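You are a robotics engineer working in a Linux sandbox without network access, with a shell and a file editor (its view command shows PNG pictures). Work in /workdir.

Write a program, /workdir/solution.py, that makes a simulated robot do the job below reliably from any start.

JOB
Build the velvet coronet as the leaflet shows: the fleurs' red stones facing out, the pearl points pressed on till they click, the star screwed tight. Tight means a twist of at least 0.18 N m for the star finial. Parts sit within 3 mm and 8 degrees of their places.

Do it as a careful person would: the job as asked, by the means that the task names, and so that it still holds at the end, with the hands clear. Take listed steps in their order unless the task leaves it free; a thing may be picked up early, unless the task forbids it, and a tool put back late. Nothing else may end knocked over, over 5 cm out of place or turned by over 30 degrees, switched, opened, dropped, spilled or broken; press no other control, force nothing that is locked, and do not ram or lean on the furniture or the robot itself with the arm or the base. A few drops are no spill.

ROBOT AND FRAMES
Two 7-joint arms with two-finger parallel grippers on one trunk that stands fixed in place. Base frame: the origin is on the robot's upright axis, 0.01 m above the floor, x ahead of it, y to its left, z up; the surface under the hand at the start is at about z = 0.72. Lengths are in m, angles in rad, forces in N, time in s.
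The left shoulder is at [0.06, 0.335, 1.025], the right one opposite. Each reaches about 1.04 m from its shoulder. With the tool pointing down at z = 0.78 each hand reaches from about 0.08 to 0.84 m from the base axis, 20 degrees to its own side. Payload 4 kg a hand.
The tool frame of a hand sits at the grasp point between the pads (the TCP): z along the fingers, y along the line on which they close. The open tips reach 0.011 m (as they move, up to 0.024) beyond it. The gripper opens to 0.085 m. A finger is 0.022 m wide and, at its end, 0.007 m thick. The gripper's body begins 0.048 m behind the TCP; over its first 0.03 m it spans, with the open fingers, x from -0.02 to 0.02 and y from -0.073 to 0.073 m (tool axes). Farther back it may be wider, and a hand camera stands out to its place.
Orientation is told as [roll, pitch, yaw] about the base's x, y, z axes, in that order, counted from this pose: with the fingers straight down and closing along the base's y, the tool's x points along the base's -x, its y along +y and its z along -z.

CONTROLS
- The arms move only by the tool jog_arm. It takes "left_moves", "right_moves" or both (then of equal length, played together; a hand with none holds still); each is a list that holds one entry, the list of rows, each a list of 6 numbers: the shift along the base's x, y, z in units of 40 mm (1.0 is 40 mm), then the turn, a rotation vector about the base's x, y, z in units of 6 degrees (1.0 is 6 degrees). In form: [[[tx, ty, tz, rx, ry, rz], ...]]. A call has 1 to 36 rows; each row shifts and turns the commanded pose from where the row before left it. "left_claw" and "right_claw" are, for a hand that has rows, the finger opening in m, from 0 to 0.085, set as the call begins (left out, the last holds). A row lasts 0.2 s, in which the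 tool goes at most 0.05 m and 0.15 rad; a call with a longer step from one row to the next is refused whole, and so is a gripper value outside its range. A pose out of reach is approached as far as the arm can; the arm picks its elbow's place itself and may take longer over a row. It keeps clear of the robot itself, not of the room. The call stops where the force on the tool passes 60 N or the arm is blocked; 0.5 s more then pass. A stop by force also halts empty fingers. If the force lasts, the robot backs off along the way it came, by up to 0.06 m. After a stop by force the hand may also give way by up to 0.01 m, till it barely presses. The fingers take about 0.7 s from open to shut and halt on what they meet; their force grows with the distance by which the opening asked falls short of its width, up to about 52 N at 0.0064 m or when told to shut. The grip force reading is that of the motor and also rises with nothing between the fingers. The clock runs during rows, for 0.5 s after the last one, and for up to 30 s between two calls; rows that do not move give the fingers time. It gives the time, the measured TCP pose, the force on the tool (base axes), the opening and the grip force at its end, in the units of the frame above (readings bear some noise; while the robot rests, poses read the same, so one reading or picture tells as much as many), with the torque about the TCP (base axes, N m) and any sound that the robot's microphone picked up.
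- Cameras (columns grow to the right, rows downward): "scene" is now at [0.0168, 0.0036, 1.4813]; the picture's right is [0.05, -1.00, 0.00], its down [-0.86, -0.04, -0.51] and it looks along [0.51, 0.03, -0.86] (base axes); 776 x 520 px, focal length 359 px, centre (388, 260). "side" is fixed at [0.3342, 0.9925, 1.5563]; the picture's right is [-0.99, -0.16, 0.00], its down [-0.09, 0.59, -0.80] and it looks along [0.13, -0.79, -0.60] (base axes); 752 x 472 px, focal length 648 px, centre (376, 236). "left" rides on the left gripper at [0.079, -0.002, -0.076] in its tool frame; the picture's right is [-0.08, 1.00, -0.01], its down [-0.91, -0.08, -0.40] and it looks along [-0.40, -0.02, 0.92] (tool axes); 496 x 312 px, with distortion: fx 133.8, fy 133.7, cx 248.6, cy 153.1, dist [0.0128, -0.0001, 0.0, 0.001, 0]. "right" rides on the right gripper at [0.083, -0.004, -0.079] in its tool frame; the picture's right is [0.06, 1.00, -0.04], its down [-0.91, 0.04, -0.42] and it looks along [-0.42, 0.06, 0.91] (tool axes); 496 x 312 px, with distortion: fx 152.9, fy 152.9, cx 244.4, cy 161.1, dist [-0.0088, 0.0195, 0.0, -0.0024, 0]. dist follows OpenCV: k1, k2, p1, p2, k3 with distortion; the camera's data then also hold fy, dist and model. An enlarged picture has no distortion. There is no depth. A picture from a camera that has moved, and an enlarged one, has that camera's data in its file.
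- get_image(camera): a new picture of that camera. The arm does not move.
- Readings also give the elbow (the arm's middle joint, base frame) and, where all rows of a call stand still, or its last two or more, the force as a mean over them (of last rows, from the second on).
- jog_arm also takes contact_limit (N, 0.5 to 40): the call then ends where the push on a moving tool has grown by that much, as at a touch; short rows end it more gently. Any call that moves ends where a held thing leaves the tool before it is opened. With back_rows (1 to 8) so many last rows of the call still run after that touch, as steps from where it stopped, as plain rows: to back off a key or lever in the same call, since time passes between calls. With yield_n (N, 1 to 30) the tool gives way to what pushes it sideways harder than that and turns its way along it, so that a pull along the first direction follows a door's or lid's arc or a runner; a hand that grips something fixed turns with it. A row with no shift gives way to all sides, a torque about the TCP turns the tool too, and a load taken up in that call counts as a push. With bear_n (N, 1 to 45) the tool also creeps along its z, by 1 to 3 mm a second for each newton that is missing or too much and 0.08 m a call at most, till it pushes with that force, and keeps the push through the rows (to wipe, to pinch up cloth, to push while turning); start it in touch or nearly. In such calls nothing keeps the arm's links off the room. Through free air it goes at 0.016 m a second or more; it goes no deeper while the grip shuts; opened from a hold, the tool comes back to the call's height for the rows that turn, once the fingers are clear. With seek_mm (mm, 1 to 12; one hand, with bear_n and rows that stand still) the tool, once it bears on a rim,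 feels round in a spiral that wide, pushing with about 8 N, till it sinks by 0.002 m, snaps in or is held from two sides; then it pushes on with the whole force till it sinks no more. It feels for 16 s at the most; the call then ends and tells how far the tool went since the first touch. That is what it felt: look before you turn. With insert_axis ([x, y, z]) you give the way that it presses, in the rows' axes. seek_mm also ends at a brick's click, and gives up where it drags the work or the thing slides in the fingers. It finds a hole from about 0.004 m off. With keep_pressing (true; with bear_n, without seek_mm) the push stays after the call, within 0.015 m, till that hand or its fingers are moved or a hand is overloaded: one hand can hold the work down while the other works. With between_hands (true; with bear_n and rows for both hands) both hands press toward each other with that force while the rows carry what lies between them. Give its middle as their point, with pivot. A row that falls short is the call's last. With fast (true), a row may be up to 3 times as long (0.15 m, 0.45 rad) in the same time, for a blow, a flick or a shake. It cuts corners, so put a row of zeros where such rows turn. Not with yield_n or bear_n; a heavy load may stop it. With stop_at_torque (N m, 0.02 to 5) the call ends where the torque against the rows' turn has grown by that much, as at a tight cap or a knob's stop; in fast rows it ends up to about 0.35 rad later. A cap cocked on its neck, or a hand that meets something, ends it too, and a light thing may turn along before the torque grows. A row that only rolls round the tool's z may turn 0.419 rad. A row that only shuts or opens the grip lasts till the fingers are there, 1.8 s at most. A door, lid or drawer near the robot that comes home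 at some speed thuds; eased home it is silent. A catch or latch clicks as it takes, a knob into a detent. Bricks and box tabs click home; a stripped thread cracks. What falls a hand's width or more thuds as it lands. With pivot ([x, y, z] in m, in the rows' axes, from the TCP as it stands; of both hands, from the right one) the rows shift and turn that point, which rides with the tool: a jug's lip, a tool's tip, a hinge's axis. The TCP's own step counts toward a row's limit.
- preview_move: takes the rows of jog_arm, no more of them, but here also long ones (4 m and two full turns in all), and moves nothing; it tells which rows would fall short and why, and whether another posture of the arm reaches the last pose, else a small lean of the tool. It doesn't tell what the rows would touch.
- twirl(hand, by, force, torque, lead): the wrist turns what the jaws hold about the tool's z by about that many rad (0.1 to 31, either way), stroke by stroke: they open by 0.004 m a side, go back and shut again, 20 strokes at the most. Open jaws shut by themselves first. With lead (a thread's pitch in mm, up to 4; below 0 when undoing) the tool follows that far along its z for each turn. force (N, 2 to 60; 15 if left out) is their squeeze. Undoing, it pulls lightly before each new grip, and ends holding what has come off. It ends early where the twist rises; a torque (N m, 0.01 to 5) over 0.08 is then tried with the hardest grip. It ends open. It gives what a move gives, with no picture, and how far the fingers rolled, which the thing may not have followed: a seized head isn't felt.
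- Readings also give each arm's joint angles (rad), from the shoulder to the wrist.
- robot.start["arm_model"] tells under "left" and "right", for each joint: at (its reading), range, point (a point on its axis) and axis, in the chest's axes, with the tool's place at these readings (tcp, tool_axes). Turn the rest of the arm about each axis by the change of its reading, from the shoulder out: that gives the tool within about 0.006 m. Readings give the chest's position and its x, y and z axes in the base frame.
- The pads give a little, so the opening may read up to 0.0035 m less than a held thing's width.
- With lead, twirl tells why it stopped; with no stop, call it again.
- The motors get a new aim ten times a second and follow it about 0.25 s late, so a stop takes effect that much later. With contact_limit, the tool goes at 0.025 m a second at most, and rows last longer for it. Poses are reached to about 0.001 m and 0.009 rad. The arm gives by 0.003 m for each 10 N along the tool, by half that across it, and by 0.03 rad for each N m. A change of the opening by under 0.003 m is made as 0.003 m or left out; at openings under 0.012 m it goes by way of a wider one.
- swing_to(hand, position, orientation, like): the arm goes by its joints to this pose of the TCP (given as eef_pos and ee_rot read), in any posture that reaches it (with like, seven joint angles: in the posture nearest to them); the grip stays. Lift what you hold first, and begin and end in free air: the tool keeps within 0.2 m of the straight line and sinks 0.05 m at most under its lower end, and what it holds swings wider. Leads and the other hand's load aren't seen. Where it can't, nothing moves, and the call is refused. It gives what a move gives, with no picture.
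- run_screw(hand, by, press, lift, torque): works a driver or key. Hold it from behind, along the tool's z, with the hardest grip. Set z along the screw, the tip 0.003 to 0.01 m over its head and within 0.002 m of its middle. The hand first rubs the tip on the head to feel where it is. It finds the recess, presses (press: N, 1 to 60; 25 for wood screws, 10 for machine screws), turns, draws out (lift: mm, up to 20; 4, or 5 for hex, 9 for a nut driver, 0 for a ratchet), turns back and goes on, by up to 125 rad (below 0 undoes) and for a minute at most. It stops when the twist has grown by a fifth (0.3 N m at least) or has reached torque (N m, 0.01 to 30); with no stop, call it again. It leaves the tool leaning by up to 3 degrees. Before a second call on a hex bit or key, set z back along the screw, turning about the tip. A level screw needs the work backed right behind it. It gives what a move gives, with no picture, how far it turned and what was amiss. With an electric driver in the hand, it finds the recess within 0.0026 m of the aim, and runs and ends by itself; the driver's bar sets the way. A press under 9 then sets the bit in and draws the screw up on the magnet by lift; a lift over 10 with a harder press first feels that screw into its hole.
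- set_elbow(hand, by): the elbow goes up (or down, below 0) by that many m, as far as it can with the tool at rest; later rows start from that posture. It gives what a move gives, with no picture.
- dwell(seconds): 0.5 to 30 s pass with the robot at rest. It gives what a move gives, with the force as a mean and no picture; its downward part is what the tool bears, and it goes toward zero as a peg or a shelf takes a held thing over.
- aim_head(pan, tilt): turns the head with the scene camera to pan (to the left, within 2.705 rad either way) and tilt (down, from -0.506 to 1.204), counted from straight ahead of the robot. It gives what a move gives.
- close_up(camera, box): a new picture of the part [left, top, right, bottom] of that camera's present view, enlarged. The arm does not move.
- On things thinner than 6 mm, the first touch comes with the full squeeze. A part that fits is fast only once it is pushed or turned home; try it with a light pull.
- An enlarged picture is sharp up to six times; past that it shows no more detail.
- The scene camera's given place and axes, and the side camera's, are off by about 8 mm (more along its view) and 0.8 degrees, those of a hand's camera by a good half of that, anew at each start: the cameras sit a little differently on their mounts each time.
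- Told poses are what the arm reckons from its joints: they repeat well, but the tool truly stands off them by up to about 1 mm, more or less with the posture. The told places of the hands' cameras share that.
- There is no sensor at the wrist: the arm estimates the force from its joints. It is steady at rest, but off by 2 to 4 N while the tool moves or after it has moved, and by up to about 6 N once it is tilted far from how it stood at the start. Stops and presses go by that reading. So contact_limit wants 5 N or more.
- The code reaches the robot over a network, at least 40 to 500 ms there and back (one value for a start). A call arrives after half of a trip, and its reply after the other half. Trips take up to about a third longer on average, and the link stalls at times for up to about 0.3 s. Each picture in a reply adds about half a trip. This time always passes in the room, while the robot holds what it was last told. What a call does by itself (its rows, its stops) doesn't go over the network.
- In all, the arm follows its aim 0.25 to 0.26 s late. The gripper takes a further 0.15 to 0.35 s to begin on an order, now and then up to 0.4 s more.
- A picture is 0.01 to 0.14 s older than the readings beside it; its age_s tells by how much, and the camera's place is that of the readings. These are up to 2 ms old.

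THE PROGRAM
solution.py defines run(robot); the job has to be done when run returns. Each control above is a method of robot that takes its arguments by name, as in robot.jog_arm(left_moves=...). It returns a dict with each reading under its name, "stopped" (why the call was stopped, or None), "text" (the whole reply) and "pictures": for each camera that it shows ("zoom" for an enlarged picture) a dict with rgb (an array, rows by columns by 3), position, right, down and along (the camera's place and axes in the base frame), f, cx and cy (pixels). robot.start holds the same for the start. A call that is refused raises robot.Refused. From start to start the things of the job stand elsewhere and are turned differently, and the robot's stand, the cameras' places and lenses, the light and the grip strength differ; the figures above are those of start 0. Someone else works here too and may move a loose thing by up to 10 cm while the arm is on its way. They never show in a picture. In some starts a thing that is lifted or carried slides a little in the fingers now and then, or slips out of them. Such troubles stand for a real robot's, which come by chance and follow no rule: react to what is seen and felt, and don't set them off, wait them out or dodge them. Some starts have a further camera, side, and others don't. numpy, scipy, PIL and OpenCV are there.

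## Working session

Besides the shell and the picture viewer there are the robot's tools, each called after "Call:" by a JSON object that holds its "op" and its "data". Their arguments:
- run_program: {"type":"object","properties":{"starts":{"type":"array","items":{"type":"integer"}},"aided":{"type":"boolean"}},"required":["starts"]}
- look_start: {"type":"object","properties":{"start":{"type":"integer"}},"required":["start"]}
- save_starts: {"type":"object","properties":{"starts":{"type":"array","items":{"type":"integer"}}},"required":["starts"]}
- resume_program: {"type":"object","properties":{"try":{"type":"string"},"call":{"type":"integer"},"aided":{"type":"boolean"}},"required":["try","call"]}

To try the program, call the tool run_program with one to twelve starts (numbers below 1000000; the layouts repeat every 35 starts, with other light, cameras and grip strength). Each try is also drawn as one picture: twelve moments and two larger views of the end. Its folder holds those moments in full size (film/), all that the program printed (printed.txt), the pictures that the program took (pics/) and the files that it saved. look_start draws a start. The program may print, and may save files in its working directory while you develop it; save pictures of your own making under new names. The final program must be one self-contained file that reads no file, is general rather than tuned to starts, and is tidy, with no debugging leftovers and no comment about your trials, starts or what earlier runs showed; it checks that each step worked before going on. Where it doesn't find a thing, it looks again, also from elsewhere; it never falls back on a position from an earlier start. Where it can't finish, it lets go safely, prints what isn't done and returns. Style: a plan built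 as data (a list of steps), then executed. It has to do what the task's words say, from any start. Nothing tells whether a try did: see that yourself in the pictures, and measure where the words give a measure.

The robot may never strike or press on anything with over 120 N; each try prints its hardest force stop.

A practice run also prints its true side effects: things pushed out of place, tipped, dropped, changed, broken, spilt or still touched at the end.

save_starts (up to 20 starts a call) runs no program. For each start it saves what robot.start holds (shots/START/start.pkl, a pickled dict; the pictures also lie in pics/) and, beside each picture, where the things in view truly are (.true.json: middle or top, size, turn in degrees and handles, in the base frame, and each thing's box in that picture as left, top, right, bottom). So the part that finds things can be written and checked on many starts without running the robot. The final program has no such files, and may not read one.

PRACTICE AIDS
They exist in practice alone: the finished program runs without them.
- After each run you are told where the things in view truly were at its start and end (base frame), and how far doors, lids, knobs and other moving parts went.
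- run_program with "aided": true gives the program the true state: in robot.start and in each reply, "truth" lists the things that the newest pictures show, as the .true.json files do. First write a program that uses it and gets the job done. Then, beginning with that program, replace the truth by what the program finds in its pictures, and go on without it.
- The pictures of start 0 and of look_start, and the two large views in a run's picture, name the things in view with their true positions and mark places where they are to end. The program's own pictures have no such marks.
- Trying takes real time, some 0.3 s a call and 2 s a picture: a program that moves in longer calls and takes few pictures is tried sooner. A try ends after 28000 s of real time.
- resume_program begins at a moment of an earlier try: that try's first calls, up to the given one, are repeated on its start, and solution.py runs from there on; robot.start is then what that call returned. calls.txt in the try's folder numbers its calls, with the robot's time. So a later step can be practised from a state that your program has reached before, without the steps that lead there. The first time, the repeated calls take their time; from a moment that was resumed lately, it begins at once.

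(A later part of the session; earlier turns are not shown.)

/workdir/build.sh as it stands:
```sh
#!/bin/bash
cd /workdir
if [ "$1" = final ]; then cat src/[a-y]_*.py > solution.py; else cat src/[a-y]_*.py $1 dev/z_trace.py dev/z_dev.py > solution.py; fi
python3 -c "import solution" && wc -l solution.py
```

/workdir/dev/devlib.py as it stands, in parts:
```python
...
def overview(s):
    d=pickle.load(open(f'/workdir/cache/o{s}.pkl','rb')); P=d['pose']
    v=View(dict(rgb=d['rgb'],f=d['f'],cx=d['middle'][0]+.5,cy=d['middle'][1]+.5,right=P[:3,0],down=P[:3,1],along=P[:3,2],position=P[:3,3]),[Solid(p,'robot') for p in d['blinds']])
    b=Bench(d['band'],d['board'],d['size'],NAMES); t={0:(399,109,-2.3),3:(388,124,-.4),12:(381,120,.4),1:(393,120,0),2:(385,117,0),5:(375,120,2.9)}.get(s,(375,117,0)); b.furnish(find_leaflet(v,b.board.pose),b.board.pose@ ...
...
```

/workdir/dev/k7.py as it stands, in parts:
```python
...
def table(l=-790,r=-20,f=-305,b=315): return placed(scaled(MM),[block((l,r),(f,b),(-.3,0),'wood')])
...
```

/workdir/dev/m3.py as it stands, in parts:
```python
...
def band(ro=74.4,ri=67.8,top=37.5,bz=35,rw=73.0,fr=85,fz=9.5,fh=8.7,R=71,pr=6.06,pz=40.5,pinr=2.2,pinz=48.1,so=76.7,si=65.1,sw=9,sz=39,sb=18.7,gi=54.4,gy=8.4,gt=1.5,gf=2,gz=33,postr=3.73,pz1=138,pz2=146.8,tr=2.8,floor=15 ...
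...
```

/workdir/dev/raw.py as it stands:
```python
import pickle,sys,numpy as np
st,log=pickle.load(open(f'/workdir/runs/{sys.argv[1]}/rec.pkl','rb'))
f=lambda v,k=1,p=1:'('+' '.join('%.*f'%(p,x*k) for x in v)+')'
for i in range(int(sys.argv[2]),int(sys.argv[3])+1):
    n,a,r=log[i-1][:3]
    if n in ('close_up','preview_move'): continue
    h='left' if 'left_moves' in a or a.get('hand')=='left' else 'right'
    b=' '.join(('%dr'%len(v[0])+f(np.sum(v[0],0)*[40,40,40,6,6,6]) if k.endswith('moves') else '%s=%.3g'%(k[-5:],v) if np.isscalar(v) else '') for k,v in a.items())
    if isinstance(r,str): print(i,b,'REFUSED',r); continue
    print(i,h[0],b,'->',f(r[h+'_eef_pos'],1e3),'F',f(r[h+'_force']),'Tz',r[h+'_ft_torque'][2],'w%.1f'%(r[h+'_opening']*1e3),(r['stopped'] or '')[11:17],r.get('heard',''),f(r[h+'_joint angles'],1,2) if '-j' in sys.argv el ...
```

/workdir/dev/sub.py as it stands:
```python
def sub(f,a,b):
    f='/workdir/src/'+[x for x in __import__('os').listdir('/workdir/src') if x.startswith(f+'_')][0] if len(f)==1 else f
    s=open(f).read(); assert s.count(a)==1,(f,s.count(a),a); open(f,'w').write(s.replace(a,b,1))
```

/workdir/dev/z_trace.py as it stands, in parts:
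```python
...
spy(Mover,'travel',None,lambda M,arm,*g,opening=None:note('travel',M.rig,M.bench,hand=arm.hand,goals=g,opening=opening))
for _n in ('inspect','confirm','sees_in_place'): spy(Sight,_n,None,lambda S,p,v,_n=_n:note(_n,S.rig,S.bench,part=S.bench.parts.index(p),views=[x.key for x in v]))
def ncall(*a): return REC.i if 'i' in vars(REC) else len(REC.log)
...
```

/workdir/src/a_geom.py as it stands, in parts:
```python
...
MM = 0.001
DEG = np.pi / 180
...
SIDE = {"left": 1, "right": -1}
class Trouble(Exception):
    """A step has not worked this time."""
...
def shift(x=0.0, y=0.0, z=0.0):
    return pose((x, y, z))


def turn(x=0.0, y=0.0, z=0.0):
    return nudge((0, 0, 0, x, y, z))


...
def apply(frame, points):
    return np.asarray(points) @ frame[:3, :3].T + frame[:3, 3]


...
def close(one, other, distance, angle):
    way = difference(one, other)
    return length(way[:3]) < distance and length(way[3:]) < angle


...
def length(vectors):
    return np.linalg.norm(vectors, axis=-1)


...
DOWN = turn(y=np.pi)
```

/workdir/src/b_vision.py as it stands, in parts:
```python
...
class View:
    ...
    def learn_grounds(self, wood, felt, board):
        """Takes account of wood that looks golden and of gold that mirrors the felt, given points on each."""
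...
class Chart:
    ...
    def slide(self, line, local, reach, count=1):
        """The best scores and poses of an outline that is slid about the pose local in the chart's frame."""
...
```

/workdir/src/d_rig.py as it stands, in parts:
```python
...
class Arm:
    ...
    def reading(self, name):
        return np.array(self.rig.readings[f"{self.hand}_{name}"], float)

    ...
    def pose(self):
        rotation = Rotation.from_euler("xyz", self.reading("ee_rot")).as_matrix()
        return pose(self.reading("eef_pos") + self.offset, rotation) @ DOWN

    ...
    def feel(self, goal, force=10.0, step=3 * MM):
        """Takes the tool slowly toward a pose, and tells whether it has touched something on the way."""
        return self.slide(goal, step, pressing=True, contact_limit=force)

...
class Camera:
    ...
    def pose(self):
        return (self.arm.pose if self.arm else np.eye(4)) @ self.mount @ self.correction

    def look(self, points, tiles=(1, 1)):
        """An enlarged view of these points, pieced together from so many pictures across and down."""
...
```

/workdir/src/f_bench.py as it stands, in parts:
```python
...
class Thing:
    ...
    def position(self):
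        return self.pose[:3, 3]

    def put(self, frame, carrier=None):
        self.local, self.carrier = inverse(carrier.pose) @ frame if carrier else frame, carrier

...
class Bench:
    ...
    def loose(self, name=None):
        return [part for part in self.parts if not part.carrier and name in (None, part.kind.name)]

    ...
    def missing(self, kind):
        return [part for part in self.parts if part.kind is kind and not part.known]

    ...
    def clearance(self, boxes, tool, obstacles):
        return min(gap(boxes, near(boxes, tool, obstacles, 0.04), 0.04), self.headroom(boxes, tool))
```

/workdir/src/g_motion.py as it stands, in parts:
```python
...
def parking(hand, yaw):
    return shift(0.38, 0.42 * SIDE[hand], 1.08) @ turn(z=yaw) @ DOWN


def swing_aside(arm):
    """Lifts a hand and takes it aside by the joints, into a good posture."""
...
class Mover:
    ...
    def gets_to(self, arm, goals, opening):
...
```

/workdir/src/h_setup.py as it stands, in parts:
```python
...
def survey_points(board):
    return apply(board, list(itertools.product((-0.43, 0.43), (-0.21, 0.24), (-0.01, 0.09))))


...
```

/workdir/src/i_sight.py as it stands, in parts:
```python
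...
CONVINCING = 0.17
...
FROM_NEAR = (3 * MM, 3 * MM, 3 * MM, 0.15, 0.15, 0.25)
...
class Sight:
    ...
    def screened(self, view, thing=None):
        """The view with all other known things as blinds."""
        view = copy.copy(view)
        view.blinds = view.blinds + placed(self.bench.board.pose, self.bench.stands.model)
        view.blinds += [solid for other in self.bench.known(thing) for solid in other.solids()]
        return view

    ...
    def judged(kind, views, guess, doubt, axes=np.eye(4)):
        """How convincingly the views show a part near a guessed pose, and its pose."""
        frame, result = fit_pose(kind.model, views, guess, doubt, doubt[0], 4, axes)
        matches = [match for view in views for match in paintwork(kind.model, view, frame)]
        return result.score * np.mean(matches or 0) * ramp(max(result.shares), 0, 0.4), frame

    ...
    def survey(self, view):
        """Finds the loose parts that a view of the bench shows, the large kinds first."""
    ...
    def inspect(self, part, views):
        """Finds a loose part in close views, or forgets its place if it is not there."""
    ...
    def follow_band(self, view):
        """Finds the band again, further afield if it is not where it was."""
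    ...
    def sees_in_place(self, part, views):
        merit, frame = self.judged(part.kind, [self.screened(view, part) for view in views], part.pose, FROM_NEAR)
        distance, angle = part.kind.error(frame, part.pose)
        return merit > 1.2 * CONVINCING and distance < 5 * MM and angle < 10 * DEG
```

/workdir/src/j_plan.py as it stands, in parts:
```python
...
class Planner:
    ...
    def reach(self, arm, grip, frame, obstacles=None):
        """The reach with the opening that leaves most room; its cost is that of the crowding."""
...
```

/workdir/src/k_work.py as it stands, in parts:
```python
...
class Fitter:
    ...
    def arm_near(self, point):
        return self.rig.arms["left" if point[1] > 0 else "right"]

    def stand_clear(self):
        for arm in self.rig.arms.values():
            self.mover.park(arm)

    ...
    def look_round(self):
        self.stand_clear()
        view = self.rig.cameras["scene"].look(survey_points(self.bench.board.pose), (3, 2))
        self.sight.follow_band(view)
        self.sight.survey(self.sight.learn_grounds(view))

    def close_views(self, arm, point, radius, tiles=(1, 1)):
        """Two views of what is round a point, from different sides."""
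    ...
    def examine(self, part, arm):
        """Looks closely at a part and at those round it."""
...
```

```bash
cd /workdir/dev && cat > e28.py <<'EOF'
from sub import sub
sub('i','''    def ranked(self''','''    def judged_both_ways(self, kind, views, guess, doubt, axes=np.eye(4)):
        """The same, but a part with a front and a back may turn out to face the other way."""
        usual = self.judged(kind, views, guess, doubt, axes)
        turned = self.judged(kind, views, guess @ turn(z=np.pi), doubt, axes) if kind.folds == 1 else usual
        return turned if turned[0] > 1.3 * usual[0] else usual

    def ranked(self''')
sub('i','usual = self.judged(kind, views, part.pose, np.multiply','usual = self.judged_both_ways(kind, views, part.pose, np.multiply')
sub('i','''        merit, frame = self.judged(part.kind, [self.screened(view, part) for view in views], part.pose, FROM_NEAR)
        distance''','''        views = [self.screened(view, part) for view in views]
        merit, frame = self.judged_both_ways(part.kind, views, part.pose, FROM_NEAR)
        distance''')
sub('i','def inspect(self, part, views):','def inspect(self, part, views, least=CONVINCING):')
sub('i','''        if merit < CONVINCING:
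            self.mirages''','''        if merit < least:
            self.mirages''')
sub('i','frame if merit >= CONVINCING else None','frame if merit >= least else None')
sub('k','''            if not self.sight.sees_in_place(part, self.close_views(reach.arm, part.position, part.kind.radius + 0.02)):
                del self.seated[step]
                part.put(None)
''','''            views = self.close_views(reach.arm, part.position, part.kind.radius + 0.02)
            if not self.sight.sees_in_place(part, views):
                del self.seated[step]
                part.put(part.pose)
                self.sight.inspect(part, views, 2 * CONVINCING)
''')
sub('k','''    def look_round(self):
        self.stand_clear()
        view = self.rig.cameras["scene"].look(survey_points(self.bench.board.pose), (3, 2))
        self.sight.follow_band(view)
        self.sight.survey(self.sight.learn_grounds(view))
''','''    def overview(self):
        """A view of the whole bench, in which the band is found anew."""
        self.stand_clear()
        view = self.rig.cameras["scene"].look(survey_points(self.bench.board.pose), (3, 2))
        self.sight.follow_band(view)
        return self.sight.learn_grounds(view)
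''')
sub('k','''            self.look_round()
            views''','''            self.overview()
            views''')
sub('k','''    def search(self, name):
        """Looks for such parts with the head's camera and, while none is found, along the table with the hands'."""
        self.look_round()
        for point in apply(self.bench.board.pose, list(itertools.product((0.1, 0.3, -0.1, -0.3), (0.13, -0.1), (0,)))):
            if not any(part.known for part in self.bench.loose(name)):
                with suppress(Trouble):
                    for view in self.close_views(self.arm_near(point), point, 0.13, (2, 2)):
                        self.sight.survey(view)
''','''    def views_all_over(self):
        """One view after the other: from the head, then from the hands over the band and along the table."""
        yield self.overview()
        grid = apply(self.bench.board.pose, list(itertools.product((0.1, -0.1, 0.3, -0.3), (0.13, -0.1), (0,))))
        for point in (self.bench.band.position, *grid):
            with suppress(Trouble):
                yield from self.close_views(self.arm_near(point), point, 0.13, (2, 2))

    def search(self, kind):
        """Looks for the missing parts of a kind till a close look has borne out each of them."""
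        views = self.views_all_over()
        while (sought := self.bench.missing(kind)) and (view := next(views, None)):
            self.sight.survey(view)
            for part in (part for part in sought if part.known):
                with suppress(Trouble):
                    self.examine(part, self.arm_near(part.position))
''')
sub('k','''        if self.bench.missing(self.bench.kinds[step.name]):
            self.search(step.name)
''','''        self.search(self.bench.kinds[step.name])
''')
sub('g','''def parking(hand, yaw):
    return shift(0.38, 0.42 * SIDE[hand], 1.08) @ turn(z=yaw) @ DOWN
''','''def parking(hand, yaw, middle=0):
    """A pose for a hand out of the way of the work, whose middle is at this y."""
    return shift(0.38, SIDE[hand] * max(0.42, 0.4 + SIDE[hand] * middle), 1.08) @ turn(z=yaw) @ DOWN
''')
sub('g','parking(arm.hand, yaw * DEG) for yaw','parking(arm.hand, yaw * DEG, self.bench.board.position[1]) for yaw')
sub('g','if arm.slide(shift(z=max(spot[2] - arm.pose[2, 3], 0)) @ arm.pose, 0.03, contact_limit=15):','if arm.feel(shift(z=max(spot[2] - arm.pose[2, 3], 0)) @ arm.pose, 15, 0.03):')
sub('g','''    def travel(self, arm''','''    def can_rise(self, arm):
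        boxes, obstacles = self.boxes(arm, arm.opening), self.obstacles(arm)
        return all(self.bench.clearance(boxes, shift(z=z) @ arm.pose, obstacles) > 0 for z in np.arange(0.01, 0.35, 0.01))

    def travel(self, arm''')
sub('g','''        if not self.gets_to(arm, goals, opening):
            swing_aside(arm)
            if not self.gets_to(arm, goals, opening):
                raise Trouble(f"the {arm.hand} hand has no free way")
''','''        if self.gets_to(arm, goals, opening):
            return
        if self.can_rise(arm):
            swing_aside(arm)
            if self.gets_to(arm, goals, opening):
                return
        raise Trouble(f"the {arm.hand} hand has no free way")
''')
sub('d','''            reached = self.pose
            if reply["stopped"]:''','''            reached = self.pose
            astray = not pressing and not close(poses[-1], reached, 4 * MM, 3 * DEG)
            if reply["stopped"]:''')
sub('d','''elif "out of reach" in reply["text"]:''','''elif "out of reach" in reply["text"] or astray and length(self.reading("force")) < 7:''')
sub('d','''            if not pressing and not close(poses[-1], reached, 4 * MM, 3 * DEG):
                raise''','''            if astray:
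                raise''')
EOF
python3 e28.py; sed -i 's/lambda r,_,S,p,views:log(. inspect/lambda r,_,S,p,views,*a:log('"'"' inspect/; s/lambda S,p,v,_n=_n:note/lambda S,p,v,*a,_n=_n:note/' z_trace.py; cd ..; ./build.sh; for x in "023_start14 gold" "023_start19 orb" "026_start40 pearl.point.at.225"; do set -- $x; sed -n "/STEP the $2/,/inplace/p" runs/$1/trace.txt | grep -v "inspect\|touch" | cut -c1-150; done; python3 dev/raw.py 023_start14 479 486 | cut -c1-130;  python3 dev/raw.py 023_start19 483 490 | cut -c1-130; python3 dev/raw.py 026_start40 304 327 | grep limit | cut -c1-130
```

```text
2449 solution.py
[458] STEP the gold arch clock 838.50
[469]  confirm (-0.1 -0.1 -0.1 -0.1 0.0 0.0) 0.64 low 0.54 e(-0.2 -0.0 1.7) t0/0
[469]  close_in left fit tilt1 w13 open27 cost 0.0
[471]  gripped 13.20 (0.0 -0.7 0.5 0.3 0.1 0.2)
[480]  aim (0.2 -0.2 0.3 -0.3 -0.2 -0.1) band (0.3 0.4 -0.0) e(0.8 -0.2 1.4) t0/0 part e(0.5 -0.1 1.3) t1/1
[480]  insert left fit tilt1 w13 open27 cost 0.0
[502] TROUBLE the gold arch has not gone in
[502] STEP the gold arch clock 935.70
[512]  aim (-1.3 0.0 2.0 0.3 -2.3 0.1) band (0.0 -1.0 -0.2) e(-0.2 -0.2 1.4) t0/0 part e(0.0 -0.7 1.5) t2/3
[512]  insert left fit tilt3 w13 open27 cost 0.5
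[514]  inserted (-0.5 0.2 0.3 0.0 -0.1 0.2) F (0.6 0.2 0.3)
[519]  inplace True 0.54 (-0.7 -0.1 0.1 0.4 0.3 0.2) e(0.8 -0.2 0.9) t0/0
[462] STEP the orb clock 729.80
[473]  confirm (0.2 -0.1 -0.4 -0.3 0.7 0.0) 0.45 low -0.55 e(-0.7 0.1 -0.3) t1/0
[473]  close_in right fit tilt1 w32 open46 cost 0.4
[475]  gripped 30.90 (0.1 0.0 -0.0 -0.1 0.1 0.2)
[484]  aim (-0.0 -0.4 0.1 0.4 1.6 0.2) band (0.6 -0.0 1.3) e(-0.3 -0.9 1.0) t0/0 part e(-0.1 -0.8 -0.1) t2/2
[484]  insert right fit tilt1 w32 open46 cost 0.0
[506] TROUBLE the orb has not gone in
[506] STEP the orb clock 792.30
[516]  aim (0.7 0.5 -1.2 1.0 -4.8 0.1) band (-1.1 -1.7 -0.6) e(-0.3 -0.6 1.0) t0/0 part e(-0.7 -0.5 -0.3) t5/5
[516]  insert right fit tilt4 w32 open46 cost 0.0
[518]  inserted (-0.5 -0.4 -0.3 -0.1 -0.0 0.1) F (-2.2 0.7 2.8)
[523]  inplace True 0.41 (-0.1 -0.5 -0.2 -0.8 3.5 -2.0) e(-0.3 0.4 0.3) t0/0
[271] STEP the pearl point at 225 degrees clock 447.40
[282]  confirm (-0.1 0.3 0.2 1.2 -1.4 1.4) 0.58 low 0.29 e(-0.5 0.2 0.1) t88/88
[282]  close_in left pass tilt11 w12 open16 cost 6.3
[284]  gripped 12.40 (-0.4 -0.3 0.3 -0.1 -0.0 -0.2)
[285]  hand_over (220.0 -70.0 90.0)
[291]  confirm (0.7 1.1 0.1 -0.2 -0.1 -0.1) 0.52 low 75.47 e(-0.0 1.7 -0.5) t55/55
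[291]  close_in right fit tilt55 w14 open28 cost 0.9
[293]  gripped 14.00 (0.6 0.2 -0.8 -0.2 0.1 0.1)
[305]  aim (0.0 0.0 0.0 0.0 0.0 0.0) band (0.2 0.7 0.1) e(0.6 0.5 1.2) t0/0 part e(0.3 -3.3 -60.6) t0/42
[305]  insert right fit tilt0 w14 open28 cost 0.1
[327] TROUBLE the pearl point at 225 degrees has not gone in
[327] STEP the pearl point at 225 degrees clock 550.80
[337]  aim (0.0 0.0 0.0 0.0 0.0 0.0) band (-0.0 -0.5 -0.0) e(0.6 0.0 1.2) t0/0 part e(-2.4 1.0 -59.9) t0/42
[337]  insert right fit tilt0 w14 open28 cost 0.1
[359] TROUBLE the pearl point at 225 degrees has not gone in
[359] STEP the pearl point at 225 degrees clock 603.40
[359]  laying right shift tilt0 w14 open28 cost 1.0 (90.0 -100.0 18.5)
[378]  confirm (-0.3 1.2 2.9 10.2 -13.5 5.0) 0.81 low 0.67 e(-0.3 -0.3 0.5) t89/88
[378]  close_in left shift tilt0 w14 open22 cost 11.1
[380]  gripped 14.00 (1.0 -0.7 0.4 0.3 0.1 0.1)
[381]  laying left shift tilt1 w14 open22 cost 5.9 (90.0 -100.0 7.9)
[400]  confirm (-0.7 1.2 2.0 9.5 -8.7 5.8) 0.83 low 0.21 e(-0.7 -0.2 0.0) t88/88
[400]  close_in left shift tilt0 w14 open28 cost 10.5
[402]  gripped 14.00 (-0.3 -0.5 0.2 0.1 -0.1 -0.0)
[403]  laying left shift tilt1 w14 open28 cost 5.6 (90.0 -100.0 7.8)
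[422]  confirm (-0.8 0.1 0.2 2.9 -2.9 1.1) 0.76 low 0.32 e(-0.8 -0.4 0.3) t90/88
[422]  close_in left pass tilt5 w12 open26 cost 4.5
[424]  gripped 12.40 (1.1 -0.1 -0.7 0.2 0.0 -0.0)
[425]  hand_over (220.0 -70.0 90.0)
[431]  confirm (-0.4 -0.4 -0.2 -1.4 -0.1 -0.2) 0.69 low 74.11 e(-0.9 -0.6 -0.6) t54/53
[431]  close_in right fit tilt54 w14 open28 cost 0.9
[433]  gripped 14.00 (-0.1 -0.6 -0.2 -0.1 0.1 0.3)
[445]  aim (0.7 0.1 0.4 -0.2 0.2 0.0) band (-0.2 0.5 0.1) e(0.4 0.5 1.2) t0/0 part e(0.0 0.4 -0.9) t0/0
[445]  insert right fit tilt1 w14 open28 cost 0.0
[447]  inserted (-0.4 -0.1 0.7 -0.0 0.2 0.1) F (2.3 1.4 1.9)
[453]   ! jog_arm  snap
[453]  bear (0.0 -0.2 -1.3 0.3 -0.0 -0.4) F (3.3 1.6 42.5)
[458]  inplace True 0.54 (0.3 0.1 0.5 -0.1 0.1 1.9) e(-0.3 0.6 -0.3) t0/0
481 l 2r(-0.0 0.1 -11.8 0.4 -0.2 -0.2) -> (437.9 40.5 931.9) F (-0.5 0.0 0.2) Tz 0.16 w13.2   
482 l 25r(-0.0 -0.1 -72.6 0.0 -0.1 0.1) limit=8 -> (437.8 39.9 888.7) F (-0.9 2.0 1.3) Tz 0.11 w13.2 row 18  
483 l 8r(-0.0 -0.0 42.9 0.0 -0.0 0.0) -> (437.9 40.5 932.2) F (0.4 0.9 -1.2) Tz 0.13 w13.2   
484 l 1r(1.6 -0.1 -0.2 0.0 0.0 0.1) -> (439.5 39.7 931.3) F (-0.1 1.2 -0.2) Tz 0.15 w13.2   
485 l 25r(-0.0 0.2 -72.5 -0.0 0.0 0.1) limit=8 -> (438.8 40.1 912.1) F (-1.5 0.7 2.9) Tz 0.2 w13.2 row 9   
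486 l 4r(-0.0 0.1 19.5 -0.0 0.0 0.0) -> (439.4 40.6 932.2) F (-0.8 1.0 -1.0) Tz 0.07 w13.2   
485 r 2r(1.0 0.5 -11.5 -1.7 -0.0 -0.1) -> (459.1 -71.3 930.3) F (1.2 0.0 0.6) Tz -0.03 w30.9   
486 r 17r(-0.1 0.1 -48.8 0.0 -0.0 -0.0) limit=8 -> (459.5 -70.5 916.2) F (-0.8 0.6 1.2) Tz -0.09 w30.9 row 7   
487 r 3r(-0.1 0.1 13.6 0.0 -0.0 -0.0) -> (459.0 -71.5 929.8) F (0.6 0.6 -0.8) Tz 0.04 w30.9   
488 r 1r(1.5 0.2 0.0 -0.0 -0.0 -0.0) -> (460.7 -71.3 929.6) F (1.0 -0.1 -1.2) Tz 0.0 w30.9   
489 r 17r(-0.1 0.1 -48.6 0.0 -0.0 -0.0) limit=8 -> (460.7 -71.1 916.7) F (2.1 0.6 -1.0) Tz -0.09 w30.9 row 7   
490 r 3r(-0.1 0.1 13.2 0.0 -0.0 -0.0) -> (460.8 -71.1 930.3) F (0.9 -1.2 -1.9) Tz -0.02 w30.9   
307 r 8r(-0.1 -0.0 -21.6 0.0 0.0 0.0) limit=8 -> (488.2 66.7 810.5) F (0.1 0.1 -0.3) Tz 0.26 w10.8   
310 r 8r(-0.0 0.0 -21.7 0.0 0.0 0.0) limit=8 -> (489.4 66.7 811.7) F (0.1 0.3 0.3) Tz 0.15 w10.8   
313 r 8r(-0.2 0.0 -22.0 0.0 0.0 0.0) limit=8 -> (488.5 68.5 811.1) F (0.6 1.0 0.3) Tz 0.21 w10.8   
316 r 8r(-0.2 -0.2 -22.0 0.0 0.0 0.0) limit=8 -> (486.8 68.8 811.0) F (-0.2 0.2 -0.1) Tz 0.18 w10.8   
319 r 8r(-0.1 -0.1 -21.7 0.0 0.0 0.0) limit=8 -> (486.1 66.9 811.5) F (-0.9 0.7 2.3) Tz 0.16 w10.8   
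322 r 8r(-0.0 0.0 -21.8 0.0 -0.0 0.0) limit=8 -> (486.8 65.4 811.6) F (0.7 1.4 0.8) Tz 0.11 w10.8   
325 r 8r(0.1 0.0 -21.9 0.0 0.0 0.0) limit=8 -> (488.4 65.7 812.2) F (0.4 2.1 1.5) Tz 0.22 w10.8   
```

```bash
cd /workdir && wc -l src/*.py && cat build.sh
```

```text
   103 src/a_geom.py
   401 src/b_vision.py
   166 src/c_models.py
   268 src/d_rig.py
   177 src/e_parts.py
   121 src/f_bench.py
   178 src/g_motion.py
   166 src/h_setup.py
   191 src/i_sight.py
   182 src/j_plan.py
   392 src/k_work.py
  2345 total
#!/bin/bash
cd /workdir
if [ "$1" = final ]; then cat src/[a-y]_*.py > solution.py; else cat src/[a-y]_*.py $1 dev/z_trace.py dev/z_dev.py > solution.py; fi
python3 -c "import solution" && wc -l solution.py
```

```bash
cd /workdir && cat src/k_work.py
```

```text
# ---------------------------------------------------------------- handling the parts

HOVER = 0.015
THREAD, PITCH = 4.1, 0.8
TIGHT = 0.5
ROUND_THE_STAR = 0.064


@dataclass(frozen=True)
class Step:
    """A part, its seat on the band (angle in degrees, the rest in mm), and what makes it fast there.

    level is the height of the seated part's foot, entry that at which it meets the band.
    """
    name: str
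    angle: float
    radius: float
    level: float
    entry: float
    yaw: float = 0
    fasten: str = "leave"

    def __str__(self):
        return f"the {self.name}" + (f" at {self.angle} degrees" if self.radius else "")


class Fitter:
    """Carries out the steps."""

    def __init__(self, rig, bench, overview):
        self.rig, self.bench = rig, bench
        self.sight, self.mover = Sight(rig, bench), Mover(rig, bench)
        self.seated, self.doubted_grip = {}, None
        self.sight.survey(self.sight.learn_grounds(overview))

    def seat(self, step):
        mm, half = self.bench.mm, self.bench.kinds[step.name].half
        return (self.bench.band.pose @ turn(z=step.angle * DEG) @ shift(step.radius * mm, 0, step.level * mm + half)
                @ turn(z=step.yaw * DEG))

    def drop(self, step):
        return (step.entry - step.level) * self.bench.mm

    def planner(self, step, part):
        return Planner(self.rig, self.bench, part, self.seat(step), self.drop(step) + HOVER)

    def holder(self):
        return next((arm for arm in self.rig.arms.values() if arm.load), None)

    def arm_near(self, point):
        return self.rig.arms["left" if point[1] > 0 else "right"]

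    def stand_clear(self):
        for arm in self.rig.arms.values():
            self.mover.park(arm)

    # looking

    def overview(self):
        """A view of the whole bench, in which the band is found anew."""
        self.stand_clear()
        view = self.rig.cameras["scene"].look(survey_points(self.bench.board.pose), (3, 2))
        self.sight.follow_band(view)
        return self.sight.learn_grounds(view)

    def close_views(self, arm, point, radius, tiles=(1, 1)):
        """Two views of what is round a point, from different sides."""
        self.mover.park(arm.other)
        spots = np.array([spot for more in (0.12, 0.16, 0.22) for spot in self.mover.lookouts(arm, point, radius + more)])
        if not len(spots):
            raise Trouble(f"the {arm.hand} hand cannot get a view there")
        rays, rolls = (spots @ arm.camera.mount)[:, :3, 3] - point, Posture(arm.hand, spots).roll
        costs = strain(arm.hand, spots) + 25 * length(rays) + [arm.wariness(spot) for spot in spots]
        one = np.argmin(costs + 0.2 * abs(rolls - arm.roll))
        two = np.argmin(costs + 0.2 * abs(rolls - rolls[one]) - 5 * np.minimum(length(unit(rays) - unit(rays[one])), 0.8))
        views = []
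        for index in (one, two):
            self.mover.travel(arm, spots[index])
            views.append(self.sight.learn_grounds(arm.camera.look(point + ball(radius, 0, "space", 8).points, tiles)))
        return views

    def views_all_over(self):
        """One view after the other: from the head, then from the hands over the band and along the table."""
        yield self.overview()
        grid = apply(self.bench.board.pose, list(itertools.product((0.1, -0.1, 0.3, -0.3), (0.13, -0.1), (0,))))
        for point in (self.bench.band.position, *grid):
            with suppress(Trouble):
                yield from self.close_views(self.arm_near(point), point, 0.13, (2, 2))

    def search(self, kind):
        """Looks for the missing parts of a kind till a close look has borne out each of them."""
        views = self.views_all_over()
        while (sought := self.bench.missing(kind)) and (view := next(views, None)):
            self.sight.survey(view)
            for part in (part for part in sought if part.known):
                with suppress(Trouble):
                    self.examine(part, self.arm_near(part.position))

    def choose(self, step):
        """The loose part that is easiest to take for a step, and an arm that can look at it."""
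        self.search(self.bench.kinds[step.name])
        offers = [(self.planner(step, part).fetching(part.kind.standard(part.pose)), part)
                  for part in self.bench.loose(step.name) if part.known]
        if not offers:
            raise Trouble(f"no {step.name} is to be seen")
        reach, part = min(offers, key=lambda offer: offer[0].cost)
        return part, reach.arm or self.arm_near(part.position)

    def examine(self, part, arm):
        """Looks closely at a part and at those round it."""
        views = self.close_views(arm, part.position, part.kind.radius + 0.035)
        neighbours = [other for other in self.bench.loose() if other.known and other is not part
                      and length(other.position - part.position) < 0.05]
        for thing in (part, *neighbours):
            self.sight.inspect(thing, views)
        if not part.known:
            raise Trouble(f"the {part.kind.name} is not where it seemed to be")
        return views

    def verify(self, step):
        """Checks that a part is in its seat: from where the hands are and, if that is not enough, closely."""
        part, reach = self.seated[step]
        glances = [arm.camera.look(part.surroundings(8 * MM)) for arm in self.rig.arms.values()]
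        if not self.sight.sees_in_place(part, glances):
            self.overview()
            views = self.close_views(reach.arm, part.position, part.kind.radius + 0.02)
            if not self.sight.sees_in_place(part, views):
                del self.seated[step]
                part.put(part.pose)
                self.sight.inspect(part, views, 2 * CONVINCING)
                raise Trouble(f"{step} is not in its place")

    # carrying

    @staticmethod
    def close_in(reach):
        """Takes the open hand from just behind a grip to it, and shuts it."""
        arm, width = reach.arm, reach.grip.width
        arm.feel(reach.tool, step=4.5 * MM)
        if close(arm.pose, reach.tool, 2.5 * MM, 3 * DEG):
            arm.set_fingers(0)
            if max(width - 5 * MM, 0.65 * width) < arm.opening < width + 3 * MM:
                return
        arm.setbacks.append(reach.tool)
        arm.set_fingers(reach.opening)
        arm.withdraw()
        raise Trouble("the fingers have not got hold of the part")

    def pick(self, step):
        part, looker = self.choose(step)
        views = self.examine(part, looker)
        part.put(part.kind.standard(part.pose))
        reach = self.planner(step, part).fetching(part.pose)
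        if not reach:
            raise Trouble(f"there is no room to grip the {step.name}")
        arm = reach.arm
        self.mover.park(arm.other)
        self.mover.travel(arm, reach.tool @ shift(z=-BACK_OFF), opening=reach.opening)
        self.sight.confirm(part, [*views, self.sight.learn_grounds(arm.camera.look(part.surroundings(8 * MM)))])
        self.close_in(replace(reach, frame=moved(reach.frame, difference(reach.frame, part.pose) * (1, 1, 0, 0, 0, 1))))
        arm.take(part, reach.grip)
        arm.slide(shift(z=0.03) @ arm.aim, 8 * MM)

    def hand_over(self, reach):
        taker, giver = reach.arm, reach.arm.other
        part = giver.load
        self.mover.park(taker)
        self.mover.travel(giver, reach.frame @ inverse(part.local))
        self.mover.travel(taker, reach.tool @ shift(z=-BACK_OFF), opening=reach.opening)
        self.sight.confirm(part, [arm.camera.look(part.surroundings(8 * MM)) for arm in (giver, taker)])
        self.close_in(replace(reach, frame=part.pose))
        taker.take(part, reach.grip)
        giver.load = None
        giver.set_fingers(giver.grip.width + 0.016)
        giver.withdraw()

    def lay_down(self, arm, planner):
        part = arm.load
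        reach = planner.laying(arm, arm.hold, part.kind.steady)
        if reach.cost > 40:
            reach = planner.laying(arm, arm.hold, [part.kind.resting(part.pose)])
        if not reach:
            raise Trouble(f"there is no room to set the {part.kind.name} down")
        self.mover.park(arm.other)
        self.mover.travel(arm, shift(z=0.02) @ reach.tool)
        arm.feel(shift(z=-1.3 * MM) @ reach.tool)
        arm.release(reach.opening, part.pose)
        arm.withdraw()

    def bring(self, step):
        """Gets a part over its seat, in a grip that can put it there."""
        for _ in range(12):
            arm = self.holder()
            if not arm:
                self.pick(step)
                continue
            planner = self.planner(step, arm.load)
            if reach := planner.seating(arm, arm.hold):
                self.mover.park(arm.other)
                self.mover.travel(arm, shift(z=self.drop(step) + HOVER) @ reach.tool)
                self.mover.watch(arm)
                self.sight.take_aim(arm)
                aimed = replace(reach, grip=arm.hold, frame=arm.load.kind.nearest(self.seat(step), arm.load.pose))
                if close(reach.tool, aimed.tool, 4 * MM, 5 * DEG):
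                    return aimed
            elif reach := planner.handing(arm, arm.hold):
                self.hand_over(reach)
            else:
                self.lay_down(arm, planner)
        raise Trouble(f"the {step.name} cannot be brought over its place")

    def insert(self, step, reach):
        """Lowers the load till it bears on its seat. Where it catches on the way, it is tried a little aside."""
        arm, height = reach.arm, self.drop(step) + 3 * MM
        for aside in (0, *(1.6 * MM * np.exp(2j * np.pi * np.arange(6) / 6))):
            goal = shift(aside.real, aside.imag) @ reach.tool
            arm.slide(shift(z=height) @ goal, 6 * MM)
            touched = arm.feel(shift(z=-11 * MM) @ goal, 8)
            if touched and abs(arm.pose - goal)[2, 3] < 3 * MM or self.has_clicked():
                return
            arm.slide(shift(z=height) @ goal, 6 * MM)
        arm.setbacks.append(reach.tool)
        arm.slide(shift(z=HOVER) @ arm.aim)
        raise Trouble(f"{step} has not gone in")

    # making fast

    def leave(self, part, reach):
        if part.carrier is not self.bench.band:
            arm = part.carrier
            arm.release(reach.opening, reach.frame, self.bench.band)
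            arm.withdraw()

    def has_clicked(self):
        return self.rig.has_heard("snap")

    def press(self, part, reach):
        """Presses a part down till it has clicked: in the fingers, and if that won't do, under their tips."""
        arm = reach.arm
        if arm.load:
            arm.bear(48, self.has_clicked)
            self.leave(part, reach)
        if not self.has_clicked():
            top = pose(apply(part.pose, (0, 0, part.kind.half)), reach.tool[:3, :3]) @ shift(z=-tip(0))
            self.mover.travel(arm, shift(z=0.02) @ top, opening=0)
            arm.set_fingers(0)
            arm.feel(shift(z=-8 * MM) @ top, 6, 2 * MM)
            arm.bear(52, self.has_clicked)
            arm.ease()
            arm.slide(shift(z=0.03) @ top)
        if not self.has_clicked():
            raise Trouble("it has not clicked")

    def twist(self, arm, angle, **options):
        """Turns the tool clockwise about the post while it keeps pressing, and tells whether something stopped it."""
        post, count = pose(self.bench.band.position), int(angle / 0.14) + 1
        lean = difference(arm.pose, arm.aim)
        return arm.follow([moved(post @ turn(z=-angle * (i + 1) / count) @ inverse(post) @ arm.pose, lean)
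                           for i in range(count)], pressing=True, **options)

    def leave_on_post(self, arm, height):
        band = self.bench.band
        arm.release(ROUND_THE_STAR, shift(*band.position[:2], height) @ turn(z=heading(arm.load.pose)), band)

    def take_on_post(self, part):
        """Grips a part from straight above with the nearer hand, with room in the wrist to turn it on."""
        arm = self.arm_near(part.position)
        grip = min((grip for grip in part.kind.grips if grip.use == "fit"), key=lambda grip: grip.frame[2, 2])
        rooms = [arm.room(Posture(arm.hand, part.pose @ twin @ grip.frame).roll) for twin in part.kind.twins]
        part.put(part.pose @ part.kind.twins[np.argmax([room * (room < 2 * MOST_ROLL) for room in rooms])], part.carrier)
        self.mover.park(arm.other)
        self.mover.travel(arm, part.pose @ grip.frame, opening=ROUND_THE_STAR)
        self.close_in(Reach(arm, grip, part.pose, ROUND_THE_STAR))
        arm.take(part, grip)
        return arm

    def tighten(self, arm):
        """Turns on in small steps, and tells whether the load has got tight in them."""
        arm.bear(28)
        torques = [0]
        while len(torques) < 10 and np.mean(torques[-2:]) < TIGHT:
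            self.twist(arm, 12 * DEG)
            torques.append(arm.reading("ft_torque")[2])
        arm.ease()
        return np.mean(torques[-2:]) >= TIGHT

    def screw(self, part, reach):
        """Screws a part down stroke by stroke, bearing on it so that the band stays put, till it is tight."""
        bottom = reach.frame[2, 3] - THREAD * self.bench.mm
        height, snug = np.clip(part.position[2], bottom, reach.frame[2, 3]), False
        if arm := self.holder():
            arm.bear(10)
            self.twist(arm, np.clip(arm.room(arm.roll), 0, 20 * DEG))
            self.leave_on_post(arm, height)
        for _ in range(30):
            arm = self.take_on_post(part)
            if snug and self.tighten(arm):
                return self.leave_on_post(arm, bottom)
            angle = np.clip(arm.room(arm.roll) - 0.3, 0, np.pi)
            arm.bear(20)
            snug = self.twist(arm, angle, stop_at_torque=0.25)
            height = max(height - PITCH * self.bench.mm * angle / (2 * np.pi), bottom)
            self.leave_on_post(arm, height)
        raise Trouble("it does not get tight")

    # whole steps

    def take_stock(self, step):
        """Deals with a part that a hand had when a try failed.

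        A grip that fails twice is given up. A part that has slipped out is
        looked for in its seat if it was over it, and else all round.
        """
        arm, seat = self.holder(), self.seat(step)
        if not arm:
            return
        if not arm.has_lost_load:
            arm.grip = self.doubted_grip = replace(arm.grip, use="shift" if arm.grip is self.doubted_grip else arm.grip.use)
        elif length((arm.load.pose - seat)[:2, 3]) < 0.01:
            frame = pose(seat[:3, 3]) @ turn(z=heading(arm.load.pose))
            self.seated[step] = arm.load, Reach(arm, arm.grip, frame, arm.grip.width + 4 * MM)
            self.leave(*self.seated[step])
        else:
            arm.load.put(None)
            arm.load = None

    def mount(self, step):
        """Puts a part in its seat and makes it fast. Called again, it goes on from where it has got to."""
        self.take_stock(step)
        if step not in self.seated:
            reach = self.bring(step)
            self.insert(step, reach)
            self.seated[step] = reach.arm.load, reach
        elif not self.holder():
            self.verify(step)
        getattr(self, step.fasten)(*self.seated[step])
        self.verify(step)

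    def let_go(self, step):
        """Leaves a part that is still held in its seat or on the felt, and takes both hands clear."""
        self.take_stock(step)
        if step in self.seated:
            self.leave(*self.seated[step])
        elif arm := self.holder():
            self.lay_down(arm, self.planner(step, arm.load))
        self.stand_clear()

    def work_off(self, steps):
        """Carries out the steps in their order, and takes each off the list once it is done."""
        while steps:
            self.rig.start_afresh()
            try:
                persist(10, self.mount, steps[0])
            except Trouble:
                persist(3, self.let_go, steps[0])
                raise
            steps.pop(0)
        persist(3, self.stand_clear)


def persist(tries, action, *arguments):
    """Does something again till it works."""
    for _ in range(tries - 1):
        with suppress(Trouble):
            return action(*arguments)
    return action(*arguments)


# ---------------------------------------------------------------- the plan

PLAN = [
    *(Step("fleur", angle, RIM, level=25.3, entry=40.4, yaw=-90) for angle in (0, 90, 180, 270)),
    *(Step("pearl point", angle, RIM, level=42.3, entry=49.8, fasten="press") for angle in (45, 135, 225, 315)),
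    Step("dome", 0, 0, level=19.2, entry=148.1),
    Step("silver arch", 0, 0, level=19.2, entry=78),
    Step("gold arch", 90, 0, level=19.2, entry=78),
    Step("collar", 0, 0, level=104.3, entry=148.1),
    Step("orb", 0, 0, level=113.9, entry=148.1),
    Step("star", 0, 0, level=144.4, entry=148.1, fasten="screw"),
]


def run(robot):
    rig, steps = Rig(robot), list(PLAN)
    try:
        bench, overview = persist(4, take_bearings, rig, [step.name for step in steps])
        Fitter(rig, bench, overview).work_off(steps)
    except Trouble as trouble:
        print(f"Stopped: {trouble}.")
    print(f"Not done: {', '.join(map(str, steps))}." if steps else "The coronet is built.")
```

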